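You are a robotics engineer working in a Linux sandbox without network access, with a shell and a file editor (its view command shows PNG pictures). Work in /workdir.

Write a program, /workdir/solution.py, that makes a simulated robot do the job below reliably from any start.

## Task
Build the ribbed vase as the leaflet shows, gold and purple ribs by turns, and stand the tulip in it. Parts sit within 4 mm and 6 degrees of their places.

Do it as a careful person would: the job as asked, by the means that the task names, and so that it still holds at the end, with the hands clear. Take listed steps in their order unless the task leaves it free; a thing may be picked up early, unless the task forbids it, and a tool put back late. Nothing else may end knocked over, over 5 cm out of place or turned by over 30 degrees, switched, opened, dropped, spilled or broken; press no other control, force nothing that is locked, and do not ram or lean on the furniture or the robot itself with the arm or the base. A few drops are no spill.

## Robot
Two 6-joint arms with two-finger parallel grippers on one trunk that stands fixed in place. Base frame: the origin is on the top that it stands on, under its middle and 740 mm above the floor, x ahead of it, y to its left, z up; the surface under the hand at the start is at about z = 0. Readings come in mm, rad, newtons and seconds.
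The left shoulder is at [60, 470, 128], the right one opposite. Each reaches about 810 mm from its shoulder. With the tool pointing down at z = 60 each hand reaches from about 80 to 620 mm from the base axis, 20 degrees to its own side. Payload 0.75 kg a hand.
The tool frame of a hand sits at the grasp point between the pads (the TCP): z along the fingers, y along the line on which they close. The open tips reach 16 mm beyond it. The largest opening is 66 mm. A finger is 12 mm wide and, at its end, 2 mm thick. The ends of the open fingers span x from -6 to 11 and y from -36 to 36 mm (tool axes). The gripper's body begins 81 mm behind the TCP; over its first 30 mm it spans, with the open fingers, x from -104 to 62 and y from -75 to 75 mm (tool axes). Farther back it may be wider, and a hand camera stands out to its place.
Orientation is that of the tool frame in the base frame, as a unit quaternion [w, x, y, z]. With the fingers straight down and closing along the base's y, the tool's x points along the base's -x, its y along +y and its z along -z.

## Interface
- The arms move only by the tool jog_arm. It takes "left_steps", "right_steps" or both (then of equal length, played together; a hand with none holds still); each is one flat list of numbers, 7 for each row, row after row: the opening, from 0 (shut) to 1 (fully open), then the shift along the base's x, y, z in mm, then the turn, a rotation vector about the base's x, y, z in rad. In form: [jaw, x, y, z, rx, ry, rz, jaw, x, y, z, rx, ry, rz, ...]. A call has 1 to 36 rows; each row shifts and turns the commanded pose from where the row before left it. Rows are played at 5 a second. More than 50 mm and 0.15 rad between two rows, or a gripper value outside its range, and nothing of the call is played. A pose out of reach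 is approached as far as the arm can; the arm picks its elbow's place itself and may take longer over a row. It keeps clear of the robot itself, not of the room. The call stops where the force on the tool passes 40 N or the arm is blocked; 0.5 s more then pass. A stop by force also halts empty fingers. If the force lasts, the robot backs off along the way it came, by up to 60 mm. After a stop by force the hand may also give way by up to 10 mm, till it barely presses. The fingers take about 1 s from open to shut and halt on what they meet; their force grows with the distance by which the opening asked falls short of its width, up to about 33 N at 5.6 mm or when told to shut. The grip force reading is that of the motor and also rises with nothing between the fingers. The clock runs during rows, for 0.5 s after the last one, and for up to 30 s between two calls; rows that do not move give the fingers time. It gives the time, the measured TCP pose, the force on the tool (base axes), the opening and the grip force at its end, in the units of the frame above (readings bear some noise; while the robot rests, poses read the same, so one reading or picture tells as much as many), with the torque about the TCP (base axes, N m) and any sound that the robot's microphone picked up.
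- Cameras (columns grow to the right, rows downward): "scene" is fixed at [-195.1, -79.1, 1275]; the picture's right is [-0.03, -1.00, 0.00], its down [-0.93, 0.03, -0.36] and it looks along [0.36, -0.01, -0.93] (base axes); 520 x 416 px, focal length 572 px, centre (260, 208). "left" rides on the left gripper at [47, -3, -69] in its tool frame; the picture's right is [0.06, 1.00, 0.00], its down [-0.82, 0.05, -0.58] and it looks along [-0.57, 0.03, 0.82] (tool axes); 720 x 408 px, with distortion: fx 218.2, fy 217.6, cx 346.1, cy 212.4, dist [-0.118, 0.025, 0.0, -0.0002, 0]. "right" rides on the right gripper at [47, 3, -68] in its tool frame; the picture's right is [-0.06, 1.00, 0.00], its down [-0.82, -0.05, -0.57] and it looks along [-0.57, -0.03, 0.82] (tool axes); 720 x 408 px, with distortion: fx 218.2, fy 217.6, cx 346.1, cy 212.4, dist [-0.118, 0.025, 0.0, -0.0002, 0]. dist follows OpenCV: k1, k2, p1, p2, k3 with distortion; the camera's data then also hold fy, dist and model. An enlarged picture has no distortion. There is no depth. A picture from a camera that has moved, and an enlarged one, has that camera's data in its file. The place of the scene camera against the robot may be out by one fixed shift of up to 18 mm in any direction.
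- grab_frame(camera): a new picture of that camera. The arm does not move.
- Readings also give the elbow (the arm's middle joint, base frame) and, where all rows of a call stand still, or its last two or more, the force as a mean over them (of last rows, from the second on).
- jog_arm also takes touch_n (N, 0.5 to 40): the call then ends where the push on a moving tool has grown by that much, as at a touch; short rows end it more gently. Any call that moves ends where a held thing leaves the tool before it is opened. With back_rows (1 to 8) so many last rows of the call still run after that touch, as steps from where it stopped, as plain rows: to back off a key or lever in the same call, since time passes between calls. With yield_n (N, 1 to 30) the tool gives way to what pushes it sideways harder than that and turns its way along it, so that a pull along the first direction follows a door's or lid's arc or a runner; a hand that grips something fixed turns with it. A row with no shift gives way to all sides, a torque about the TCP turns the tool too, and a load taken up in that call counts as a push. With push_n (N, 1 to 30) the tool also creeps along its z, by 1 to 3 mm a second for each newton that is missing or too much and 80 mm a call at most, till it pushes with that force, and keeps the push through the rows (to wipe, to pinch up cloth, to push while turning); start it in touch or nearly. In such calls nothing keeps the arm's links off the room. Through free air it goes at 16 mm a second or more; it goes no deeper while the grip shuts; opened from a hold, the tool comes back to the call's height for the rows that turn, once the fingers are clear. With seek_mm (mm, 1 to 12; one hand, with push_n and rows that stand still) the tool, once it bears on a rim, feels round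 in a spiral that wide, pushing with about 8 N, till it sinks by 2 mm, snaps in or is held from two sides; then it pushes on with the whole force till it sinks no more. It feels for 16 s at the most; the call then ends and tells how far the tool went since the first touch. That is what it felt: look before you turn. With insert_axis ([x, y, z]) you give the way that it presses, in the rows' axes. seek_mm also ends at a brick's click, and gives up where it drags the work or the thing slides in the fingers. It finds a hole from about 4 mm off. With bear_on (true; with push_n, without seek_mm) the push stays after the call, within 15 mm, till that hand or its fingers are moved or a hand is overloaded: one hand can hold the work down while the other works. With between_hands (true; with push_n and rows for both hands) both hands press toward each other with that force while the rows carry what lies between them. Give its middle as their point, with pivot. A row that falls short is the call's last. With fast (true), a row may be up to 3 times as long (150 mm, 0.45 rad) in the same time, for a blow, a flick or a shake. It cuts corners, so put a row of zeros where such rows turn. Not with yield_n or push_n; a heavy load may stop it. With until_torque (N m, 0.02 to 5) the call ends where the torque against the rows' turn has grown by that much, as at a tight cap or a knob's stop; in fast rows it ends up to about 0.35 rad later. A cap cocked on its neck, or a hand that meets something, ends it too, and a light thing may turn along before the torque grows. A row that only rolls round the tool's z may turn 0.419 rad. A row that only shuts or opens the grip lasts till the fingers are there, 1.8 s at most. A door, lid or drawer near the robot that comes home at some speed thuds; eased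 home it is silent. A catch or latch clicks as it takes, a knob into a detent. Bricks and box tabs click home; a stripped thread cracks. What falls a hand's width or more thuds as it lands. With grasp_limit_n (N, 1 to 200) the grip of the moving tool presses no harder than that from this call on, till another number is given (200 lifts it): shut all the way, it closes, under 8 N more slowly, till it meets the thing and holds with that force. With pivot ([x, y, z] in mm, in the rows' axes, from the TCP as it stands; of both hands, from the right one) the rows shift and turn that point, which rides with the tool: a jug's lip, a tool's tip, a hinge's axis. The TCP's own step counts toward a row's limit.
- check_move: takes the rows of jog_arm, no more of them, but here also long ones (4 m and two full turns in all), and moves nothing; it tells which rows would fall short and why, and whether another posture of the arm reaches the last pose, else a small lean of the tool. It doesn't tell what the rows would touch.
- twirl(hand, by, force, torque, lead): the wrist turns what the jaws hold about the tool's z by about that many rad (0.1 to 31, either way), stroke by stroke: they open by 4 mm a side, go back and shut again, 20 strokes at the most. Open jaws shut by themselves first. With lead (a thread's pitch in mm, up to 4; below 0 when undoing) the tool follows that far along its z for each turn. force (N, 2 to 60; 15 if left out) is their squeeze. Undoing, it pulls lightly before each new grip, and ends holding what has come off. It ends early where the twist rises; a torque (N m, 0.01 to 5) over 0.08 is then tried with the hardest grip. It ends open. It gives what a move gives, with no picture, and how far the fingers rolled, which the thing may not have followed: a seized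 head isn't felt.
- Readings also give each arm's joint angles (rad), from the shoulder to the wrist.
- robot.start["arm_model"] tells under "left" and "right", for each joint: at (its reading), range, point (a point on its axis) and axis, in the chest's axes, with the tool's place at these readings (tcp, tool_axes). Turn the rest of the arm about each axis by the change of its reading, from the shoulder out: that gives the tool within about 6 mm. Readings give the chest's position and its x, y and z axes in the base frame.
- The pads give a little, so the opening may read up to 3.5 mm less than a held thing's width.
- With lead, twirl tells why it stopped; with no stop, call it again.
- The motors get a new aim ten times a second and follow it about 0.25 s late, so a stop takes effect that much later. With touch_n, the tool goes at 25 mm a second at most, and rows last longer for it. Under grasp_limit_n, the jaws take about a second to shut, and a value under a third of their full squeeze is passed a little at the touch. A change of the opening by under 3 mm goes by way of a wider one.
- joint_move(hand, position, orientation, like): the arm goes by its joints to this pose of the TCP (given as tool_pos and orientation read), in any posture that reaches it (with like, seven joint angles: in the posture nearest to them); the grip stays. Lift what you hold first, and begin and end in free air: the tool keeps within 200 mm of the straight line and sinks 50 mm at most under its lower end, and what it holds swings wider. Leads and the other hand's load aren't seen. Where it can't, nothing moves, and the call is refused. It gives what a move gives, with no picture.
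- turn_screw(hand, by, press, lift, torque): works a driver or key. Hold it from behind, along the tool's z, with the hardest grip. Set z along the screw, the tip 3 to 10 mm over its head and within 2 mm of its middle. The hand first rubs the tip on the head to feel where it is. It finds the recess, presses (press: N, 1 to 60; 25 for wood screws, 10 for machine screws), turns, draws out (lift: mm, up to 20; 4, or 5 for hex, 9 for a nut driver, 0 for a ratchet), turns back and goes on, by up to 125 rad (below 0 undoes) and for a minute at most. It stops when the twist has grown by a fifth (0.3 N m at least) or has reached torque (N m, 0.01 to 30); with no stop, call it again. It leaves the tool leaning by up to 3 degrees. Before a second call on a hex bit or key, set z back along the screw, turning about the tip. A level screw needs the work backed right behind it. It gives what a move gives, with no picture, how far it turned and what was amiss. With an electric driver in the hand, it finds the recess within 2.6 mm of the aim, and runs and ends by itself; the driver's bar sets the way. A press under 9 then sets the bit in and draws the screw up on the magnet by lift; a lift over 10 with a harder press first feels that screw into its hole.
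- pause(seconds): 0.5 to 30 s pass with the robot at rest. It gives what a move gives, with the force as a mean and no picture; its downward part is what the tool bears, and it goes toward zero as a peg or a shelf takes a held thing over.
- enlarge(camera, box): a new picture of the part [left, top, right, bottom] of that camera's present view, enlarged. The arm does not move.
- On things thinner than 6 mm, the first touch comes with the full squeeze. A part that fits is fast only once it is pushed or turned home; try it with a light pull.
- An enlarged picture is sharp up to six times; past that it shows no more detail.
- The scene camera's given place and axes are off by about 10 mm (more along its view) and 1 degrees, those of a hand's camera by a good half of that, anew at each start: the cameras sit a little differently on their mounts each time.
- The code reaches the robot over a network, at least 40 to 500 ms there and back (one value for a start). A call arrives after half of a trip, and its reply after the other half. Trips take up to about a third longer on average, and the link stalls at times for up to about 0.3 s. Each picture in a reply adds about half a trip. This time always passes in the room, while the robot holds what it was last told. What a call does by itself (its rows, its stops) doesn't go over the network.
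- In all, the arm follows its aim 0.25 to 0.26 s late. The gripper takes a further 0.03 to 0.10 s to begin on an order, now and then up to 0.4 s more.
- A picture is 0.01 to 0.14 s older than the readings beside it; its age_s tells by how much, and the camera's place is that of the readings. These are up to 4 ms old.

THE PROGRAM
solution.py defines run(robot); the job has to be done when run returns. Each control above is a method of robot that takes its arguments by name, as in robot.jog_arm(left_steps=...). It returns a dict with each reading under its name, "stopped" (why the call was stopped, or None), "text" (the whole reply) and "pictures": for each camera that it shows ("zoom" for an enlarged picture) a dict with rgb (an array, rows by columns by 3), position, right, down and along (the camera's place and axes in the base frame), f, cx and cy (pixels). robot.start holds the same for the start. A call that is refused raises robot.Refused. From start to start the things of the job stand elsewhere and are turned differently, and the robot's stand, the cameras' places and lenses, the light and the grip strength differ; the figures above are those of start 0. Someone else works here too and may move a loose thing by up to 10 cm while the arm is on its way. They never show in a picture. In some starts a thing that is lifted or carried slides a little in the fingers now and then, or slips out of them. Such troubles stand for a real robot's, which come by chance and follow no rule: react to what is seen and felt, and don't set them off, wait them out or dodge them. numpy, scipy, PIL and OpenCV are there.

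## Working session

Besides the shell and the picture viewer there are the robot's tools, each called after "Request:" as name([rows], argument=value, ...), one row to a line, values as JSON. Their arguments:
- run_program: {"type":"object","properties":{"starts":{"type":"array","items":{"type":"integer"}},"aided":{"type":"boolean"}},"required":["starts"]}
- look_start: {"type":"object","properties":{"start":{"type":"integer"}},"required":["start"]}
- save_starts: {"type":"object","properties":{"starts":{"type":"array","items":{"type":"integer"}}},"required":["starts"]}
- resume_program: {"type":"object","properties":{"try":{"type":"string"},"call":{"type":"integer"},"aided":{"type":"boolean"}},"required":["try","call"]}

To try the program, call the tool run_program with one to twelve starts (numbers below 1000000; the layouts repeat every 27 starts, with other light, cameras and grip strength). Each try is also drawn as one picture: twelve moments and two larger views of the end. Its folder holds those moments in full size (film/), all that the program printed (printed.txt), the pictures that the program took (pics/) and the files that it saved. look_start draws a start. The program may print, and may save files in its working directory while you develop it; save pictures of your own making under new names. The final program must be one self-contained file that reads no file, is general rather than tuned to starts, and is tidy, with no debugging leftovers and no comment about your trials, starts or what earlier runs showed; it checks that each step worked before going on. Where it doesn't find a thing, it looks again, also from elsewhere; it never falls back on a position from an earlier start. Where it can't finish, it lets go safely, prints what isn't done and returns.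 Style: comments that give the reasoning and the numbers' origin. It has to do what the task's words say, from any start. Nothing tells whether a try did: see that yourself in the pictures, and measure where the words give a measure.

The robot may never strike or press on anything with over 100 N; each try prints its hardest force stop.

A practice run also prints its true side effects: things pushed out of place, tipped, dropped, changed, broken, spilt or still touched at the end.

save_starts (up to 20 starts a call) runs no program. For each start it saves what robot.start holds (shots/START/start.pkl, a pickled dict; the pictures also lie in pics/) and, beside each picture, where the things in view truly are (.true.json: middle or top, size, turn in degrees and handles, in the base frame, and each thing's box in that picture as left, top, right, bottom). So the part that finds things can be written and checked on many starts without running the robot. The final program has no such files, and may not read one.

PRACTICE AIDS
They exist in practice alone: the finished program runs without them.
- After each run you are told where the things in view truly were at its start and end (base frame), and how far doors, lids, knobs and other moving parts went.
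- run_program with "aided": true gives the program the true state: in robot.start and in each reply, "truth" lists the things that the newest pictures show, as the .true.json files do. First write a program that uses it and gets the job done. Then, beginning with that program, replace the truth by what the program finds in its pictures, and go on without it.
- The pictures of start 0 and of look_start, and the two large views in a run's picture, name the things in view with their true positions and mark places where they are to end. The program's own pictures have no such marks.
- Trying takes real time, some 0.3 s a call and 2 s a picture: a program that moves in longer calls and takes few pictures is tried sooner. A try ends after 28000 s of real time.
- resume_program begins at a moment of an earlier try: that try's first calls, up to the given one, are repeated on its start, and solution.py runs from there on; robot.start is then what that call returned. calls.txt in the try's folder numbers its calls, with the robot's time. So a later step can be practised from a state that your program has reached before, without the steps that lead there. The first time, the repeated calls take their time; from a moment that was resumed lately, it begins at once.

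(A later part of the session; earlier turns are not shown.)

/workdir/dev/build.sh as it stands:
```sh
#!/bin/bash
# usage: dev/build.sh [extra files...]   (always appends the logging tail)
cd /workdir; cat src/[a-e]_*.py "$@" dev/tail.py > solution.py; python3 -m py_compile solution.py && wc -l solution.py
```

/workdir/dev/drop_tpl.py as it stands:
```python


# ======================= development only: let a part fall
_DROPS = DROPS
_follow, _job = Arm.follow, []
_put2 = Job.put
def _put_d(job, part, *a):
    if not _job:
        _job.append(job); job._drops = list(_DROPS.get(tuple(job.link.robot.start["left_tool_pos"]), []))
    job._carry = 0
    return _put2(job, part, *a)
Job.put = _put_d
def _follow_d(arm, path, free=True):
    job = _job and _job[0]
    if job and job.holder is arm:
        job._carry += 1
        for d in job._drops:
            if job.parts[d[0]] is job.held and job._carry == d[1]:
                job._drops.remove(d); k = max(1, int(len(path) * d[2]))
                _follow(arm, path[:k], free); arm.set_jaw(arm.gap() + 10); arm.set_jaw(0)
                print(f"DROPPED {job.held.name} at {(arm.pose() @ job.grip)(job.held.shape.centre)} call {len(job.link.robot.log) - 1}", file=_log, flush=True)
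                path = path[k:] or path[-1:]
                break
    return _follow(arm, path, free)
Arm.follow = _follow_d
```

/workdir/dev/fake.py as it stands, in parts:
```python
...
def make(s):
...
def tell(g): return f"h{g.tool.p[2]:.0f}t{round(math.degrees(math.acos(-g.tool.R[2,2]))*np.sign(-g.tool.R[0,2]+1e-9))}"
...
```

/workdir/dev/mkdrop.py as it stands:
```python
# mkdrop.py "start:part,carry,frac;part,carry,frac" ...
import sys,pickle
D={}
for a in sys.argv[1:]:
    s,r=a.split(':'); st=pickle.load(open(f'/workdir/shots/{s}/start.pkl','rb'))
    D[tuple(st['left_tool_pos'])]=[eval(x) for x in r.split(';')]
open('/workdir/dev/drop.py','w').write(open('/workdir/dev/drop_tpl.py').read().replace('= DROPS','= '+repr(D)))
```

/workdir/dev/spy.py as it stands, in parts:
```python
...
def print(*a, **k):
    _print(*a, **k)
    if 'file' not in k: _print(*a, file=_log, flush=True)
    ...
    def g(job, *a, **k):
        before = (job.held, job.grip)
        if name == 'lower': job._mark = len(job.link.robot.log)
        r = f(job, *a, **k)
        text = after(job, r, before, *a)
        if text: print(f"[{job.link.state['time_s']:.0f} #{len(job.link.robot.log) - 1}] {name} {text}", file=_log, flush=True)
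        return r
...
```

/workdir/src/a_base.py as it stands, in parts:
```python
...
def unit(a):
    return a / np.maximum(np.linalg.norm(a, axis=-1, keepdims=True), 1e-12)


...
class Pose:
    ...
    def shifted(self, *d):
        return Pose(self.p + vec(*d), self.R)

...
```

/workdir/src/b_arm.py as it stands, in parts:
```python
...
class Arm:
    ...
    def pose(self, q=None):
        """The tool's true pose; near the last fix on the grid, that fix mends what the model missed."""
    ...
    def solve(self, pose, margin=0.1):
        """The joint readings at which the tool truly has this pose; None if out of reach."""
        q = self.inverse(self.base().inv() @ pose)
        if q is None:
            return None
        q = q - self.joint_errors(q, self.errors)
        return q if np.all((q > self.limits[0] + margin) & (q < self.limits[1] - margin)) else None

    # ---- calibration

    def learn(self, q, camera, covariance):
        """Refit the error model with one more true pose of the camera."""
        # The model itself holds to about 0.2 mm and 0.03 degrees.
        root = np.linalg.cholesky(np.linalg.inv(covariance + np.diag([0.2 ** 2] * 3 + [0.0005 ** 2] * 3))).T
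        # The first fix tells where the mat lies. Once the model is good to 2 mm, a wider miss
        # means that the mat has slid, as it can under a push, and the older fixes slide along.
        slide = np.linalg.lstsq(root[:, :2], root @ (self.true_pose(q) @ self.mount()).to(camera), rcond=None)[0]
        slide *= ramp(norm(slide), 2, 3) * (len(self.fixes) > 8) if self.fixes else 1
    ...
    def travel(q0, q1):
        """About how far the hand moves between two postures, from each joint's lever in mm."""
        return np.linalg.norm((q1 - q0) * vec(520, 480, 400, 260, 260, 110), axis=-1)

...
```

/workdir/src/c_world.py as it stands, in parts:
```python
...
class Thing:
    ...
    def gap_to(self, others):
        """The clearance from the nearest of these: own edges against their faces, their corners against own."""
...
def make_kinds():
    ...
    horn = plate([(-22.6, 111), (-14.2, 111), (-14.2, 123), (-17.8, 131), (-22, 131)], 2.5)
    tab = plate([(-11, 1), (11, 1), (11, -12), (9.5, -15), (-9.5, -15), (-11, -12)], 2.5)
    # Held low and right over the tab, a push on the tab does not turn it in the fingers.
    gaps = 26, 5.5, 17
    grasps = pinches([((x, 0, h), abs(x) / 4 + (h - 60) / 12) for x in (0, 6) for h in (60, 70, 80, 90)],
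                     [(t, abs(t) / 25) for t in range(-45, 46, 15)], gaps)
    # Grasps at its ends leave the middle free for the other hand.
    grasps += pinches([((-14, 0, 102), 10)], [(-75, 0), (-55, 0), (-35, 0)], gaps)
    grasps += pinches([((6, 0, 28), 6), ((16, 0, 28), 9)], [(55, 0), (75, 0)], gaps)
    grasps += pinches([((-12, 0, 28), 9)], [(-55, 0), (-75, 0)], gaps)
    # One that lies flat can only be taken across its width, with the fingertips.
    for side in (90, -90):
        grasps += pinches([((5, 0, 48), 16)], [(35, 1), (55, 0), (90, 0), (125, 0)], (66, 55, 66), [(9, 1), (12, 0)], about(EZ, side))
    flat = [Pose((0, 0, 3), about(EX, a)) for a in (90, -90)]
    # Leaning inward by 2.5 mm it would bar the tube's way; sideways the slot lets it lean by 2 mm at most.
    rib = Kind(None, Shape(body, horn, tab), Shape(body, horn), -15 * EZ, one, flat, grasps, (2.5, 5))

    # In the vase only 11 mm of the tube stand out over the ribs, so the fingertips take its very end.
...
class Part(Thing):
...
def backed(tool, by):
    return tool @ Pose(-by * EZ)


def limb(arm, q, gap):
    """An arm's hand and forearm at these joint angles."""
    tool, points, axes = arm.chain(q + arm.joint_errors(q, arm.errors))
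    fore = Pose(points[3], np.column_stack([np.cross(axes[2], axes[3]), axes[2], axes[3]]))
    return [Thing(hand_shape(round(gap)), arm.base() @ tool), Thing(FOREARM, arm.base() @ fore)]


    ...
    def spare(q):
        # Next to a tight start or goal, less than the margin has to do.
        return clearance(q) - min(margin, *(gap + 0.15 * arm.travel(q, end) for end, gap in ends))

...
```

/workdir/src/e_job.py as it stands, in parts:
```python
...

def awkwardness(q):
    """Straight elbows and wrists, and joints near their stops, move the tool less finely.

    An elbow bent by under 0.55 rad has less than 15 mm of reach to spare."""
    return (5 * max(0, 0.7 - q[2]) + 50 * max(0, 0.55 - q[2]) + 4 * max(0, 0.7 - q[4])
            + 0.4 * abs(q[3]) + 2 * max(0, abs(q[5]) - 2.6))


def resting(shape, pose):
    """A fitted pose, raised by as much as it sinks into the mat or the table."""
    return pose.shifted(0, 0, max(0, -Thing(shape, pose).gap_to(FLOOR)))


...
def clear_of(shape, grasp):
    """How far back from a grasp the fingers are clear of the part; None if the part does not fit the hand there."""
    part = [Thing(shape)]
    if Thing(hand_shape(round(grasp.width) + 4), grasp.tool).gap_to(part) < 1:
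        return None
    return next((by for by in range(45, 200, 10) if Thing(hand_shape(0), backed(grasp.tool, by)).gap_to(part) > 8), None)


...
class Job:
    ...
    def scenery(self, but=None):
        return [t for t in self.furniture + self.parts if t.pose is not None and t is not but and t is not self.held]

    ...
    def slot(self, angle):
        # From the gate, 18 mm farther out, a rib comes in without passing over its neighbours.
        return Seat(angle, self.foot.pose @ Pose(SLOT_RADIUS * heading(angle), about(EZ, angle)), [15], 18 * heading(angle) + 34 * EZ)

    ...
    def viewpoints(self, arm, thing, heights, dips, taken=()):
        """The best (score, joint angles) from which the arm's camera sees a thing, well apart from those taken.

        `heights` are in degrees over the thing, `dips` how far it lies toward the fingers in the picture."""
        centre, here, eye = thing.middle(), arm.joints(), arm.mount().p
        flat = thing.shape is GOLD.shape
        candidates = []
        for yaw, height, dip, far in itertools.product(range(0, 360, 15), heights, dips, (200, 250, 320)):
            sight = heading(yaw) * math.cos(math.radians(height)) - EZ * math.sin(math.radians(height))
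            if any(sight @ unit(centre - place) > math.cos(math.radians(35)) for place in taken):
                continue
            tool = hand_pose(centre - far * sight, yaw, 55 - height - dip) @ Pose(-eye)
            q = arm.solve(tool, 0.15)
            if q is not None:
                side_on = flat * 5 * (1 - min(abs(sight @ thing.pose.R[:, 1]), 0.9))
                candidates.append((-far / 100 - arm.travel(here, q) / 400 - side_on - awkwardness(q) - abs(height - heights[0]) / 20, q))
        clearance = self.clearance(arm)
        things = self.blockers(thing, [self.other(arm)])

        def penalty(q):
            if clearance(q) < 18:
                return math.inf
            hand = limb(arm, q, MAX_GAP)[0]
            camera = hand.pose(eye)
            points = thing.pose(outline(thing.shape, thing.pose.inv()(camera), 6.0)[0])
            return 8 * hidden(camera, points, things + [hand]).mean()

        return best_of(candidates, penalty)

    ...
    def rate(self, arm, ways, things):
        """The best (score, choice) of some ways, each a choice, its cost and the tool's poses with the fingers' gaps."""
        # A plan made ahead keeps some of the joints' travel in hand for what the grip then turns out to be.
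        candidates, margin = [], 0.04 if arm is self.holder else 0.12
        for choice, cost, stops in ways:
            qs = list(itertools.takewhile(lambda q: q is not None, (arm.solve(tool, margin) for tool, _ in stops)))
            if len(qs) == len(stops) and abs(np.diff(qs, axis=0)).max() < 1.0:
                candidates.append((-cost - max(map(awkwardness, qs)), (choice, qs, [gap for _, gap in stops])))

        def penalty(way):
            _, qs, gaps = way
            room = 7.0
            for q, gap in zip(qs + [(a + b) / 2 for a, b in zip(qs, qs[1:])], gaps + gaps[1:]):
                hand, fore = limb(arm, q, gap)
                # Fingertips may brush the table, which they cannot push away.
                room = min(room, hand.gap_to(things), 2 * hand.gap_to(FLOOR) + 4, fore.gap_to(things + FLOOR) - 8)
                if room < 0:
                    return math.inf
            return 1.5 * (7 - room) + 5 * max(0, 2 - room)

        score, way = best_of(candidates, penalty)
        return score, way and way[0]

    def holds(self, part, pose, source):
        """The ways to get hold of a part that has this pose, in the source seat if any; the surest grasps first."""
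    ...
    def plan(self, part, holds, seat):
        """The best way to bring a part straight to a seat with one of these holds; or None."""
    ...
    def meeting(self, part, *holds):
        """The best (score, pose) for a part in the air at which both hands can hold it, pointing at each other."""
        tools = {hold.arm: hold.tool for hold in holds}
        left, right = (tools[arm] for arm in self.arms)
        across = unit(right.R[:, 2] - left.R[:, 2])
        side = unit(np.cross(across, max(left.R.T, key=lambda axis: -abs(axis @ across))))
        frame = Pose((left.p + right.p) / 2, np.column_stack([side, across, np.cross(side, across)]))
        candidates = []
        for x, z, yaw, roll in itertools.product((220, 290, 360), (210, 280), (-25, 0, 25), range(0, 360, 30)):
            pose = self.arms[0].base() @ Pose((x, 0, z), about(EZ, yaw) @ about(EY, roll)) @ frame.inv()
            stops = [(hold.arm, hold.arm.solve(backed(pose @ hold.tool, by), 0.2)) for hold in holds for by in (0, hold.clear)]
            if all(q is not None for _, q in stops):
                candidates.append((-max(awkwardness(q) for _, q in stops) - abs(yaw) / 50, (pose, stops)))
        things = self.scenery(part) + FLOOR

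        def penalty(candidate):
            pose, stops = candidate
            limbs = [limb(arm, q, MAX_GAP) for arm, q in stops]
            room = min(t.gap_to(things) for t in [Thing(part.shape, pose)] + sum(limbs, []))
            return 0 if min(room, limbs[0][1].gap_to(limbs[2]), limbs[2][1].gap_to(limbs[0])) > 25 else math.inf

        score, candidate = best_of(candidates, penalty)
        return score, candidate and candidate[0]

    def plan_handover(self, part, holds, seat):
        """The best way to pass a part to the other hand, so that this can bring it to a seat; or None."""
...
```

```bash
cd /workdir; python3 - <<'E'
def sub(p,a,b,n=1):
    s=open(p).read(); assert s.count(a)>=1,(p,a); open(p,'w').write(s.replace(a,b) if n==0 else s.replace(a,b,n))
J='src/e_job.py'; W='src/c_world.py'; A='src/b_arm.py'
s=open(J).read(); i=s.index('def awkwardness'); k=s.index('def resting'); open(J,'w').write(s[:i]+s[k:])
sub(A,'''    # ---- calibration
''','''    def awkwardness(self, q):
        """Straight elbows and wrists move the tool less finely; near a stop there is no travel left for corrections.

        An elbow bent by under 0.55 rad has less than 15 mm of reach to spare."""
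        slack = np.minimum(q - self.limits[0], self.limits[1] - q)
        return (5 * max(0, 0.7 - q[2]) + 40 * max(0, 0.55 - q[2]) + 4 * max(0, 0.7 - q[4]) + 0.4 * abs(q[3])
                + 2 * max(0, abs(q[5]) - 2.6) + 100 * np.maximum(0, 0.14 - slack).sum())

    # ---- calibration
''')
sub(J,'- awkwardness(q) - abs(height','- arm.awkwardness(q) - abs(height')
sub(J,'max(map(awkwardness, qs))','max(map(arm.awkwardness, qs))')
sub(J,'-max(awkwardness(q) for _, q in stops)','-max(arm.awkwardness(q) for arm, q in stops)')
sub(J,'''        # A plan made ahead keeps some of the joints' travel in hand for what the grip then turns out to be.
        candidates, margin = [], 0.04 if arm is self.holder else 0.12
''','''        candidates = []
''')
sub(J,'arm.solve(tool, margin)','arm.solve(tool, 0.04)')
sub(W,'[(55, 0), (75, 0)], gaps)','[(55, 0), (65, 0), (75, 0)], gaps)')
sub(W,'[(-55, 0), (-75, 0)], gaps)','[(-55, 0), (-65, 0), (-75, 0)], gaps)')
sub(J,'''(200, 250, 320)):''','''(200, 250, 320, 400)):''')
sub(J,'''            if any(sight @ unit(centre - place) > math.cos(math.radians(35)) for place in taken):
                continue
''','''            apart = min((math.degrees(math.acos(min(sight @ unit(centre - place), 1))) for place in taken), default=90)
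            if apart < 20:
                continue
''')
sub(J,'''                candidates.append((-far / 100 - arm.travel(here, q) / 400 - side_on - arm.awkwardness(q) - abs(height - heights[0]) / 20, q))''',
'''                candidates.append((-far / 100 - arm.travel(here, q) / 400 - side_on - arm.awkwardness(q)
                                   - abs(height - heights[0]) / 20 - max(0, 35 - apart) / 2, q))''')
E
cat > /tmp/t7.py <<'E'
__name__='x'; exec(open('/workdir/dev/fake.py').read())
job,F=make(26); Job.go=go; job.stat=[]; job.tp=0; out=[]
for p,a in zip(job.parts,(270,30,150)): p.pose=job.slot(a).pose; p.seat=job.slot(a)
part=job.parts[3]; seat=job.slot(90); things=job.scenery(part)
p=job.plan(part,job.holds(part,part.pose,part.seat),seat); print(p.score,p.hold.score,p.hold.grasp.cost,tell(p.hold.grasp)); a=p.hold.arm; g=p.hold.grasp
home=seat.pose@g.tool
for tool,gap in [(home.shifted(seat.gate), 5), (home.shifted(0, 0, seat.gate[2] - 6), 5),(home, 17), (backed(home, clear_of(part.shape,g)), 17)]:
    q0=a.solve(tool,-1); print(q0 is not None and (np.round(q0,2).tolist(),[(i,round(g)) for i,t in enumerate(things) if (g:=limb(a,q0,gap)[0].gap_to([t]))<12]))
h=job.plan_handover(part,job.holds(part,part.pose,part.seat),seat); print(h.score,tell(h.hold.grasp),tell(h.taker.grasp))
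E
python3 /tmp/t7.py; OMP_NUM_THREADS=1 python3 dev/fake.py 21
```

```text
-8.516064702674779 -0.018645058980983516 4.0 h90t0
([1.13, 0.62, 1.03, -0.05, 1.48, 2.73], [])
([1.11, 0.56, 1.14, -0.05, 1.42, 2.72], [])
([1.11, 0.58, 1.2, -0.05, 1.34, 2.72], [(9, 4), (10, 4)])
([1.11, 0.55, 1.09, -0.05, 1.48, 2.72], [])
-11.437019435359925 h102t-55 h60t45
21 [ 215. -100.] r>270(-0 h60t0) v-10 v-11 l>air(-6 h28t-65 room14) r>30(-4 h80t15) v-10 l>150(-1 h60t15) r>90(-9 h90t0) v-10 v-10 r>330(-2 h60t30) v-10 r>210(-2 h60t30) v-11 r>tube(-3 h154t60 d8) r>collar(-1 h18t0) r>tulip(-3 h164t90 d8) | legs 3 t route 82 plan 36 all 130
```

```bash
cd /workdir; pkill -f fake.py; python3 dev/mkdrop.py "100:0,2,1.0" "101:2,3,0.5" "102:4,3,0.4" "103:6,3,0.3" "104:7,3,0.4;8,3,0.4" "105:6,2,1.0;8,2,1.0"; dev/build.sh dev/spy.py dev/drop.py
```

```text
1856 solution.py
```

Request:
run_program(starts=[100,101,102,103,104,105], aided=true)

```text
start 100: the program ran to its end; ended at 678 s after 232 calls; force stops 0; side effects: none; picture: runs/023_start100/film.png
truly, at the start (base frame, mm): gold vase rib middle [230.0, 35.0, 84.0], turned -180.0 degrees; purple vase rib middle [230.0, -235.0, 84.0], turned -180.0 degrees; gold vase rib middle [240.0, 90.0, 84.0], turned 0.0 degrees; purple vase rib middle [240.0, -290.0, 84.0], turned 0.0 degrees; gold vase rib middle [230.0, 145.0, 84.0], turned -180.0 degrees; purple vase rib middle [230.0, -345.0, 84.0], turned -180.0 degrees; teal vase tube middle [365.0, 50.0, 87.0], turned -90.0 degrees; gold vase collar middle [140.0, -247.0, 13.0], turned -118.0 degrees; red glitter tulip middle [373.0, -139.0, 18.0], turned -53.0 degrees; marble vase foot middle [265.0, -100.0, 19.0], turned -90.0 degrees; teal project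 board middle [290.0, -100.0, 22.0], turned -90.0 degrees; vase leaflet middle [560.0, -100.0, 133.0], turned -90.0 degrees
truly, at the end (base frame, mm): gold vase rib middle [265.0, -106.0, 58.0], turned 19.0 degrees; purple vase rib middle [185.0, -272.0, 84.0], turned 168.0 degrees; gold vase rib middle [265.0, 43.0, 84.0], turned -12.0 degrees; purple vase rib middle [183.0, -328.0, 84.0], turned -12.0 degrees; gold vase rib middle [251.0, 92.0, 88.0], turned 167.0 degrees; purple vase rib middle [162.0, -380.0, 84.0], turned 167.0 degrees; teal vase tube middle [377.0, -24.0, 87.0], turned -87.0 degrees; gold vase collar middle [93.0, -261.0, 12.0], turned -135.0 degrees; red glitter tulip middle [357.0, -225.0, 18.0], turned 134.0 degrees; marble vase foot middle [248.0, -149.0, 19.0], turned -103.0 degrees; teal project board middle [273.0, -153.0, 22.0], turned -102.0 degrees
a move was cut short: stopped in row 14 (right hand): the arm was blocked; the commanded pose is now the measured one
a move was cut short: stopped in row 6 (right hand): the arm was blocked; the commanded pose is now the measured one
a move was cut short: stopped in row 5 (right hand): the arm was blocked; the commanded pose is now the measured one
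a move was cut short: stopped in row 5 (right hand): the arm was blocked; the commanded pose is now the measured one
a move was cut short: stopped in row 5 (right hand): the arm was blocked; the commanded pose is now the measured one
a move was cut short: stopped in row 5 (right hand): the arm was blocked; the commanded pose is now the measured one
a move was cut short: stopped in row 5 (right hand): the arm was blocked; the commanded pose is now the measured one
a move was cut short: stopped in row 5 (right hand): the arm was blocked; the commanded pose is now the measured one
a move was cut short: stopped in row 5 (right hand): the arm was blocked; the commanded pose is now the measured one
no grasp brings the gold rib 1 to its place
the gold rib 1 is nowhere to be seen
not done: the gold rib 1 is not in its place

start 101: the program ran to its end; ended at 1476 s after 525 calls; force stops 0; side effects: none; picture: runs/023_start101/film.png
truly, at the start (base frame, mm): gold vase rib middle [230.0, 35.0, 84.0], turned -180.0 degrees; purple vase rib middle [230.0, -235.0, 84.0], turned -180.0 degrees; gold vase rib middle [240.0, 90.0, 84.0], turned 0.0 degrees; purple vase rib middle [240.0, -290.0, 84.0], turned 0.0 degrees; gold vase rib middle [230.0, 145.0, 84.0], turned -180.0 degrees; purple vase rib middle [230.0, -345.0, 84.0], turned -180.0 degrees; teal vase tube middle [365.0, 50.0, 87.0], turned -90.0 degrees; gold vase collar middle [351.0, -392.0, 15.0], turned 70.0 degrees; red glitter tulip middle [400.0, -202.0, 19.0], turned -174.0 degrees; marble vase foot middle [265.0, -100.0, 19.0], turned -90.0 degrees; teal project board middle [290.0, -100.0, 22.0], turned -90.0 degrees; vase leaflet middle [560.0, -100.0, 133.0], turned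 -90.0 degrees
truly, at the end (base frame, mm): gold vase rib middle [267.0, -142.0, 88.0], turned -89.0 degrees; purple vase rib middle [264.0, -60.0, 88.0], turned 92.0 degrees; gold vase rib middle [301.0, -79.0, 88.0], turned 31.0 degrees; purple vase rib middle [302.0, -121.0, 88.0], turned -28.0 degrees; gold vase rib middle [230.0, -82.0, 88.0], turned 152.0 degrees; purple vase rib middle [231.0, -122.0, 88.0], turned -148.0 degrees; teal vase tube middle [265.0, -101.0, 93.0], turned 32.0 degrees; gold vase collar middle [266.0, -101.0, 149.0], turned 53.0 degrees; red glitter tulip middle [268.0, -101.0, 129.0], turned -172.0 degrees; marble vase foot middle [266.0, -101.0, 19.0], turned -88.0 degrees; teal project board middle [290.0, -100.0, 22.0], turned -90.0 degrees

start 102: the program ran to its end; ended at 796 s after 309 calls; force stops 0; side effects: none; picture: runs/023_start102/film.png
truly, at the start (base frame, mm): gold vase rib middle [180.0, 35.0, 84.0], turned -180.0 degrees; purple vase rib middle [180.0, -235.0, 84.0], turned -180.0 degrees; gold vase rib middle [190.0, 90.0, 84.0], turned 0.0 degrees; purple vase rib middle [190.0, -290.0, 84.0], turned 0.0 degrees; gold vase rib middle [180.0, 145.0, 84.0], turned -180.0 degrees; purple vase rib middle [180.0, -345.0, 84.0], turned -180.0 degrees; teal vase tube middle [315.0, 50.0, 87.0], turned -90.0 degrees; gold vase collar middle [253.0, -226.0, 15.0], turned 176.0 degrees; red glitter tulip middle [370.0, -173.0, 19.0], turned -176.0 degrees; vase leaflet middle [510.0, -100.0, 133.0], turned -90.0 degrees; marble vase foot middle [215.0, -100.0, 19.0], turned -90.0 degrees; teal project board middle [240.0, -100.0, 22.0], turned -90.0 degrees
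truly, at the end (base frame, mm): gold vase rib middle [217.0, -140.0, 88.0], turned -90.0 degrees; purple vase rib middle [216.0, -58.0, 88.0], turned 90.0 degrees; gold vase rib middle [252.0, -79.0, 88.0], turned 31.0 degrees; purple vase rib middle [287.0, -326.0, 81.0], turned 3.0 degrees; gold vase rib middle [181.0, -79.0, 88.0], turned 150.0 degrees; purple vase rib middle [180.0, -345.0, 84.0], turned -180.0 degrees; teal vase tube middle [315.0, 50.0, 87.0], turned -90.0 degrees; gold vase collar middle [249.0, -224.0, 15.0], turned 177.0 degrees; red glitter tulip middle [393.0, -174.0, 11.0], turned -8.0 degrees; marble vase foot middle [216.0, -99.0, 19.0], turned -90.0 degrees; teal project board middle [240.0, -100.0, 22.0], turned -90.0 degrees
the purple rib 2 slipped out of the fingers
the purple rib 2 cannot be made out in the fingers
no grasp brings the purple rib 2 to its place
no grasp brings the purple rib 2 to its place
no grasp brings the purple rib 2 to its place
no grasp brings the purple rib 2 to its place
no grasp brings the purple rib 2 to its place
no grasp brings the purple rib 2 to its place
no grasp brings the purple rib 2 to its place
no grasp brings the purple rib 2 to its place
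no grasp brings the purple rib 2 to its place
no grasp brings the purple rib 2 to its place
not done: the purple rib 2 is not in its place

start 103: the program ran to its end; ended at 1483 s after 545 calls; force stops 0; side effects: none; picture: runs/023_start103/film.png
truly, at the start (base frame, mm): gold vase rib middle [230.0, 35.0, 84.0], turned -180.0 degrees; purple vase rib middle [230.0, -235.0, 84.0], turned -180.0 degrees; gold vase rib middle [240.0, 90.0, 84.0], turned 0.0 degrees; purple vase rib middle [240.0, -290.0, 84.0], turned 0.0 degrees; gold vase rib middle [230.0, 145.0, 84.0], turned -180.0 degrees; purple vase rib middle [230.0, -345.0, 84.0], turned -180.0 degrees; teal vase tube middle [365.0, 50.0, 87.0], turned -90.0 degrees; gold vase collar middle [245.0, -399.0, 15.0], turned -6.0 degrees; red glitter tulip middle [422.0, -146.0, 19.0], turned -179.0 degrees; marble vase foot middle [265.0, -100.0, 19.0], turned -90.0 degrees; teal project board middle [290.0, -100.0, 22.0], turned -90.0 degrees; vase leaflet middle [559.0, -90.0, 133.0], turned -92.0 degrees
truly, at the end (base frame, mm): gold vase rib middle [267.0, -141.0, 88.0], turned -90.0 degrees; purple vase rib middle [266.0, -58.0, 88.0], turned 90.0 degrees; gold vase rib middle [302.0, -79.0, 88.0], turned 30.0 degrees; purple vase rib middle [302.0, -120.0, 88.0], turned -30.0 degrees; gold vase rib middle [231.0, -79.0, 88.0], turned 150.0 degrees; purple vase rib middle [231.0, -120.0, 88.0], turned -149.0 degrees; teal vase tube middle [266.0, -99.0, 93.0], turned 76.0 degrees; gold vase collar middle [267.0, -99.0, 149.0], turned 20.0 degrees; red glitter tulip middle [263.0, -98.0, 129.0], turned 11.0 degrees; marble vase foot middle [266.0, -100.0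, 19.0], turned -90.0 degrees; teal project board middle [290.0, -100.0, 22.0], turned -90.0 degrees
the tube slipped out of the fingers

start 104: the program ran to its end; ended at 1529 s after 575 calls; force stops 0; side effects: none; picture: runs/023_start104/film.png
truly, at the start (base frame, mm): gold vase rib middle [180.0, 85.0, 84.0], turned -180.0 degrees; purple vase rib middle [180.0, -185.0, 84.0], turned -180.0 degrees; gold vase rib middle [190.0, 140.0, 84.0], turned 0.0 degrees; purple vase rib middle [190.0, -240.0, 84.0], turned 0.0 degrees; gold vase rib middle [180.0, 195.0, 84.0], turned -180.0 degrees; purple vase rib middle [180.0, -295.0, 84.0], turned -180.0 degrees; teal vase tube middle [315.0, 100.0, 87.0], turned -90.0 degrees; gold vase collar middle [290.0, -303.0, 15.0], turned -61.0 degrees; red glitter tulip middle [339.0, -159.0, 19.0], turned 0.0 degrees; marble vase foot middle [215.0, -50.0, 19.0], turned -90.0 degrees; teal project board middle [240.0, -50.0, 22.0], turned -90.0 degrees; vase leaflet middle [505.0, -42.0, 133.0], turned -88.0 degrees
truly, at the end (base frame, mm): gold vase rib middle [216.0, -91.0, 88.0], turned -89.0 degrees; purple vase rib middle [216.0, -9.0, 88.0], turned 91.0 degrees; gold vase rib middle [251.0, -29.0, 88.0], turned 31.0 degrees; purple vase rib middle [252.0, -70.0, 88.0], turned -30.0 degrees; gold vase rib middle [180.0, -30.0, 88.0], turned 150.0 degrees; purple vase rib middle [181.0, -71.0, 88.0], turned -149.0 degrees; teal vase tube middle [216.0, -50.0, 93.0], turned 46.0 degrees; gold vase collar middle [215.0, -49.0, 149.0], turned 29.0 degrees; red glitter tulip middle [219.0, -51.0, 129.0], turned -19.0 degrees
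the collar slipped out of the fingers
the tulip slipped out of the fingers

start 105: the program ran to its end; ended at 895 s after 312 calls; force stops 0; side effects: none; picture: runs/023_start105/film.png
truly, at the start (base frame, mm): gold vase rib middle [180.0, 85.0, 84.0], turned -180.0 degrees; purple vase rib middle [180.0, -185.0, 84.0], turned -180.0 degrees; gold vase rib middle [190.0, 140.0, 84.0], turned 0.0 degrees; purple vase rib middle [190.0, -240.0, 84.0], turned 0.0 degrees; gold vase rib middle [180.0, 195.0, 84.0], turned -180.0 degrees; purple vase rib middle [180.0, -295.0, 84.0], turned -180.0 degrees; teal vase tube middle [315.0, 100.0, 87.0], turned -90.0 degrees; gold vase collar middle [277.0, -381.0, 12.0], turned -98.0 degrees; red glitter tulip middle [342.0, -100.0, 15.0], turned 38.0 degrees; marble vase foot middle [215.0, -50.0, 19.0], turned -90.0 degrees; teal project board middle [240.0, -50.0, 22.0], turned -90.0 degrees; vase leaflet middle [510.0, -50.0, 133.0], turned -90.0 degrees
truly, at the end (base frame, mm): gold vase rib middle [216.0, -90.0, 88.0], turned -90.0 degrees; purple vase rib middle [383.0, -77.0, 11.0], turned -179.0 degrees; gold vase rib middle [251.0, -28.0, 88.0], turned 30.0 degrees; purple vase rib middle [190.0, -240.0, 84.0], turned 0.0 degrees; gold vase rib middle [180.0, -29.0, 88.0], turned 150.0 degrees; purple vase rib middle [180.0, -295.0, 84.0], turned -180.0 degrees; teal vase tube middle [315.0, 100.0, 87.0], turned -90.0 degrees; gold vase collar middle [277.0, -382.0, 12.0], turned -98.0 degrees; red glitter tulip middle [342.0, -101.0, 15.0], turned 38.0 degrees
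the purple rib 1 has slid too far in the fingers
no grasp brings the purple rib 1 to its place
no grasp brings the purple rib 1 to its place
no grasp brings the purple rib 1 to its place
no grasp brings the purple rib 1 to its place
no grasp brings the purple rib 1 to its place
no grasp brings the purple rib 1 to its place
no grasp brings the purple rib 1 to its place
no grasp brings the purple rib 1 to its place
no grasp brings the purple rib 1 to its place
no grasp brings the purple rib 1 to its place
not done: the purple rib 1 is not in its place
```

```bash
cd /workdir && ls runs | tail -12 && wc -l src/* && cat runs/023_start105/printed.txt | tail -40
```

```text
021_start41
021_start43
021_start52
021_start56
021_start59
021_start62
023_start100
023_start101
023_start102
023_start103
023_start104
023_start105
  295 src/a_base.py
  357 src/b_arm.py
  267 src/c_world.py
  151 src/d_see.py
  666 src/e_job.py
 1736 total
the purple rib 1 has slid too far in the fingers
no grasp brings the purple rib 1 to its place
no grasp brings the purple rib 1 to its place
no grasp brings the purple rib 1 to its place
no grasp brings the purple rib 1 to its place
no grasp brings the purple rib 1 to its place
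no grasp brings the purple rib 1 to its place
no grasp brings the purple rib 1 to its place
no grasp brings the purple rib 1 to its place
no grasp brings the purple rib 1 to its place
no grasp brings the purple rib 1 to its place
not done: the purple rib 1 is not in its place
```

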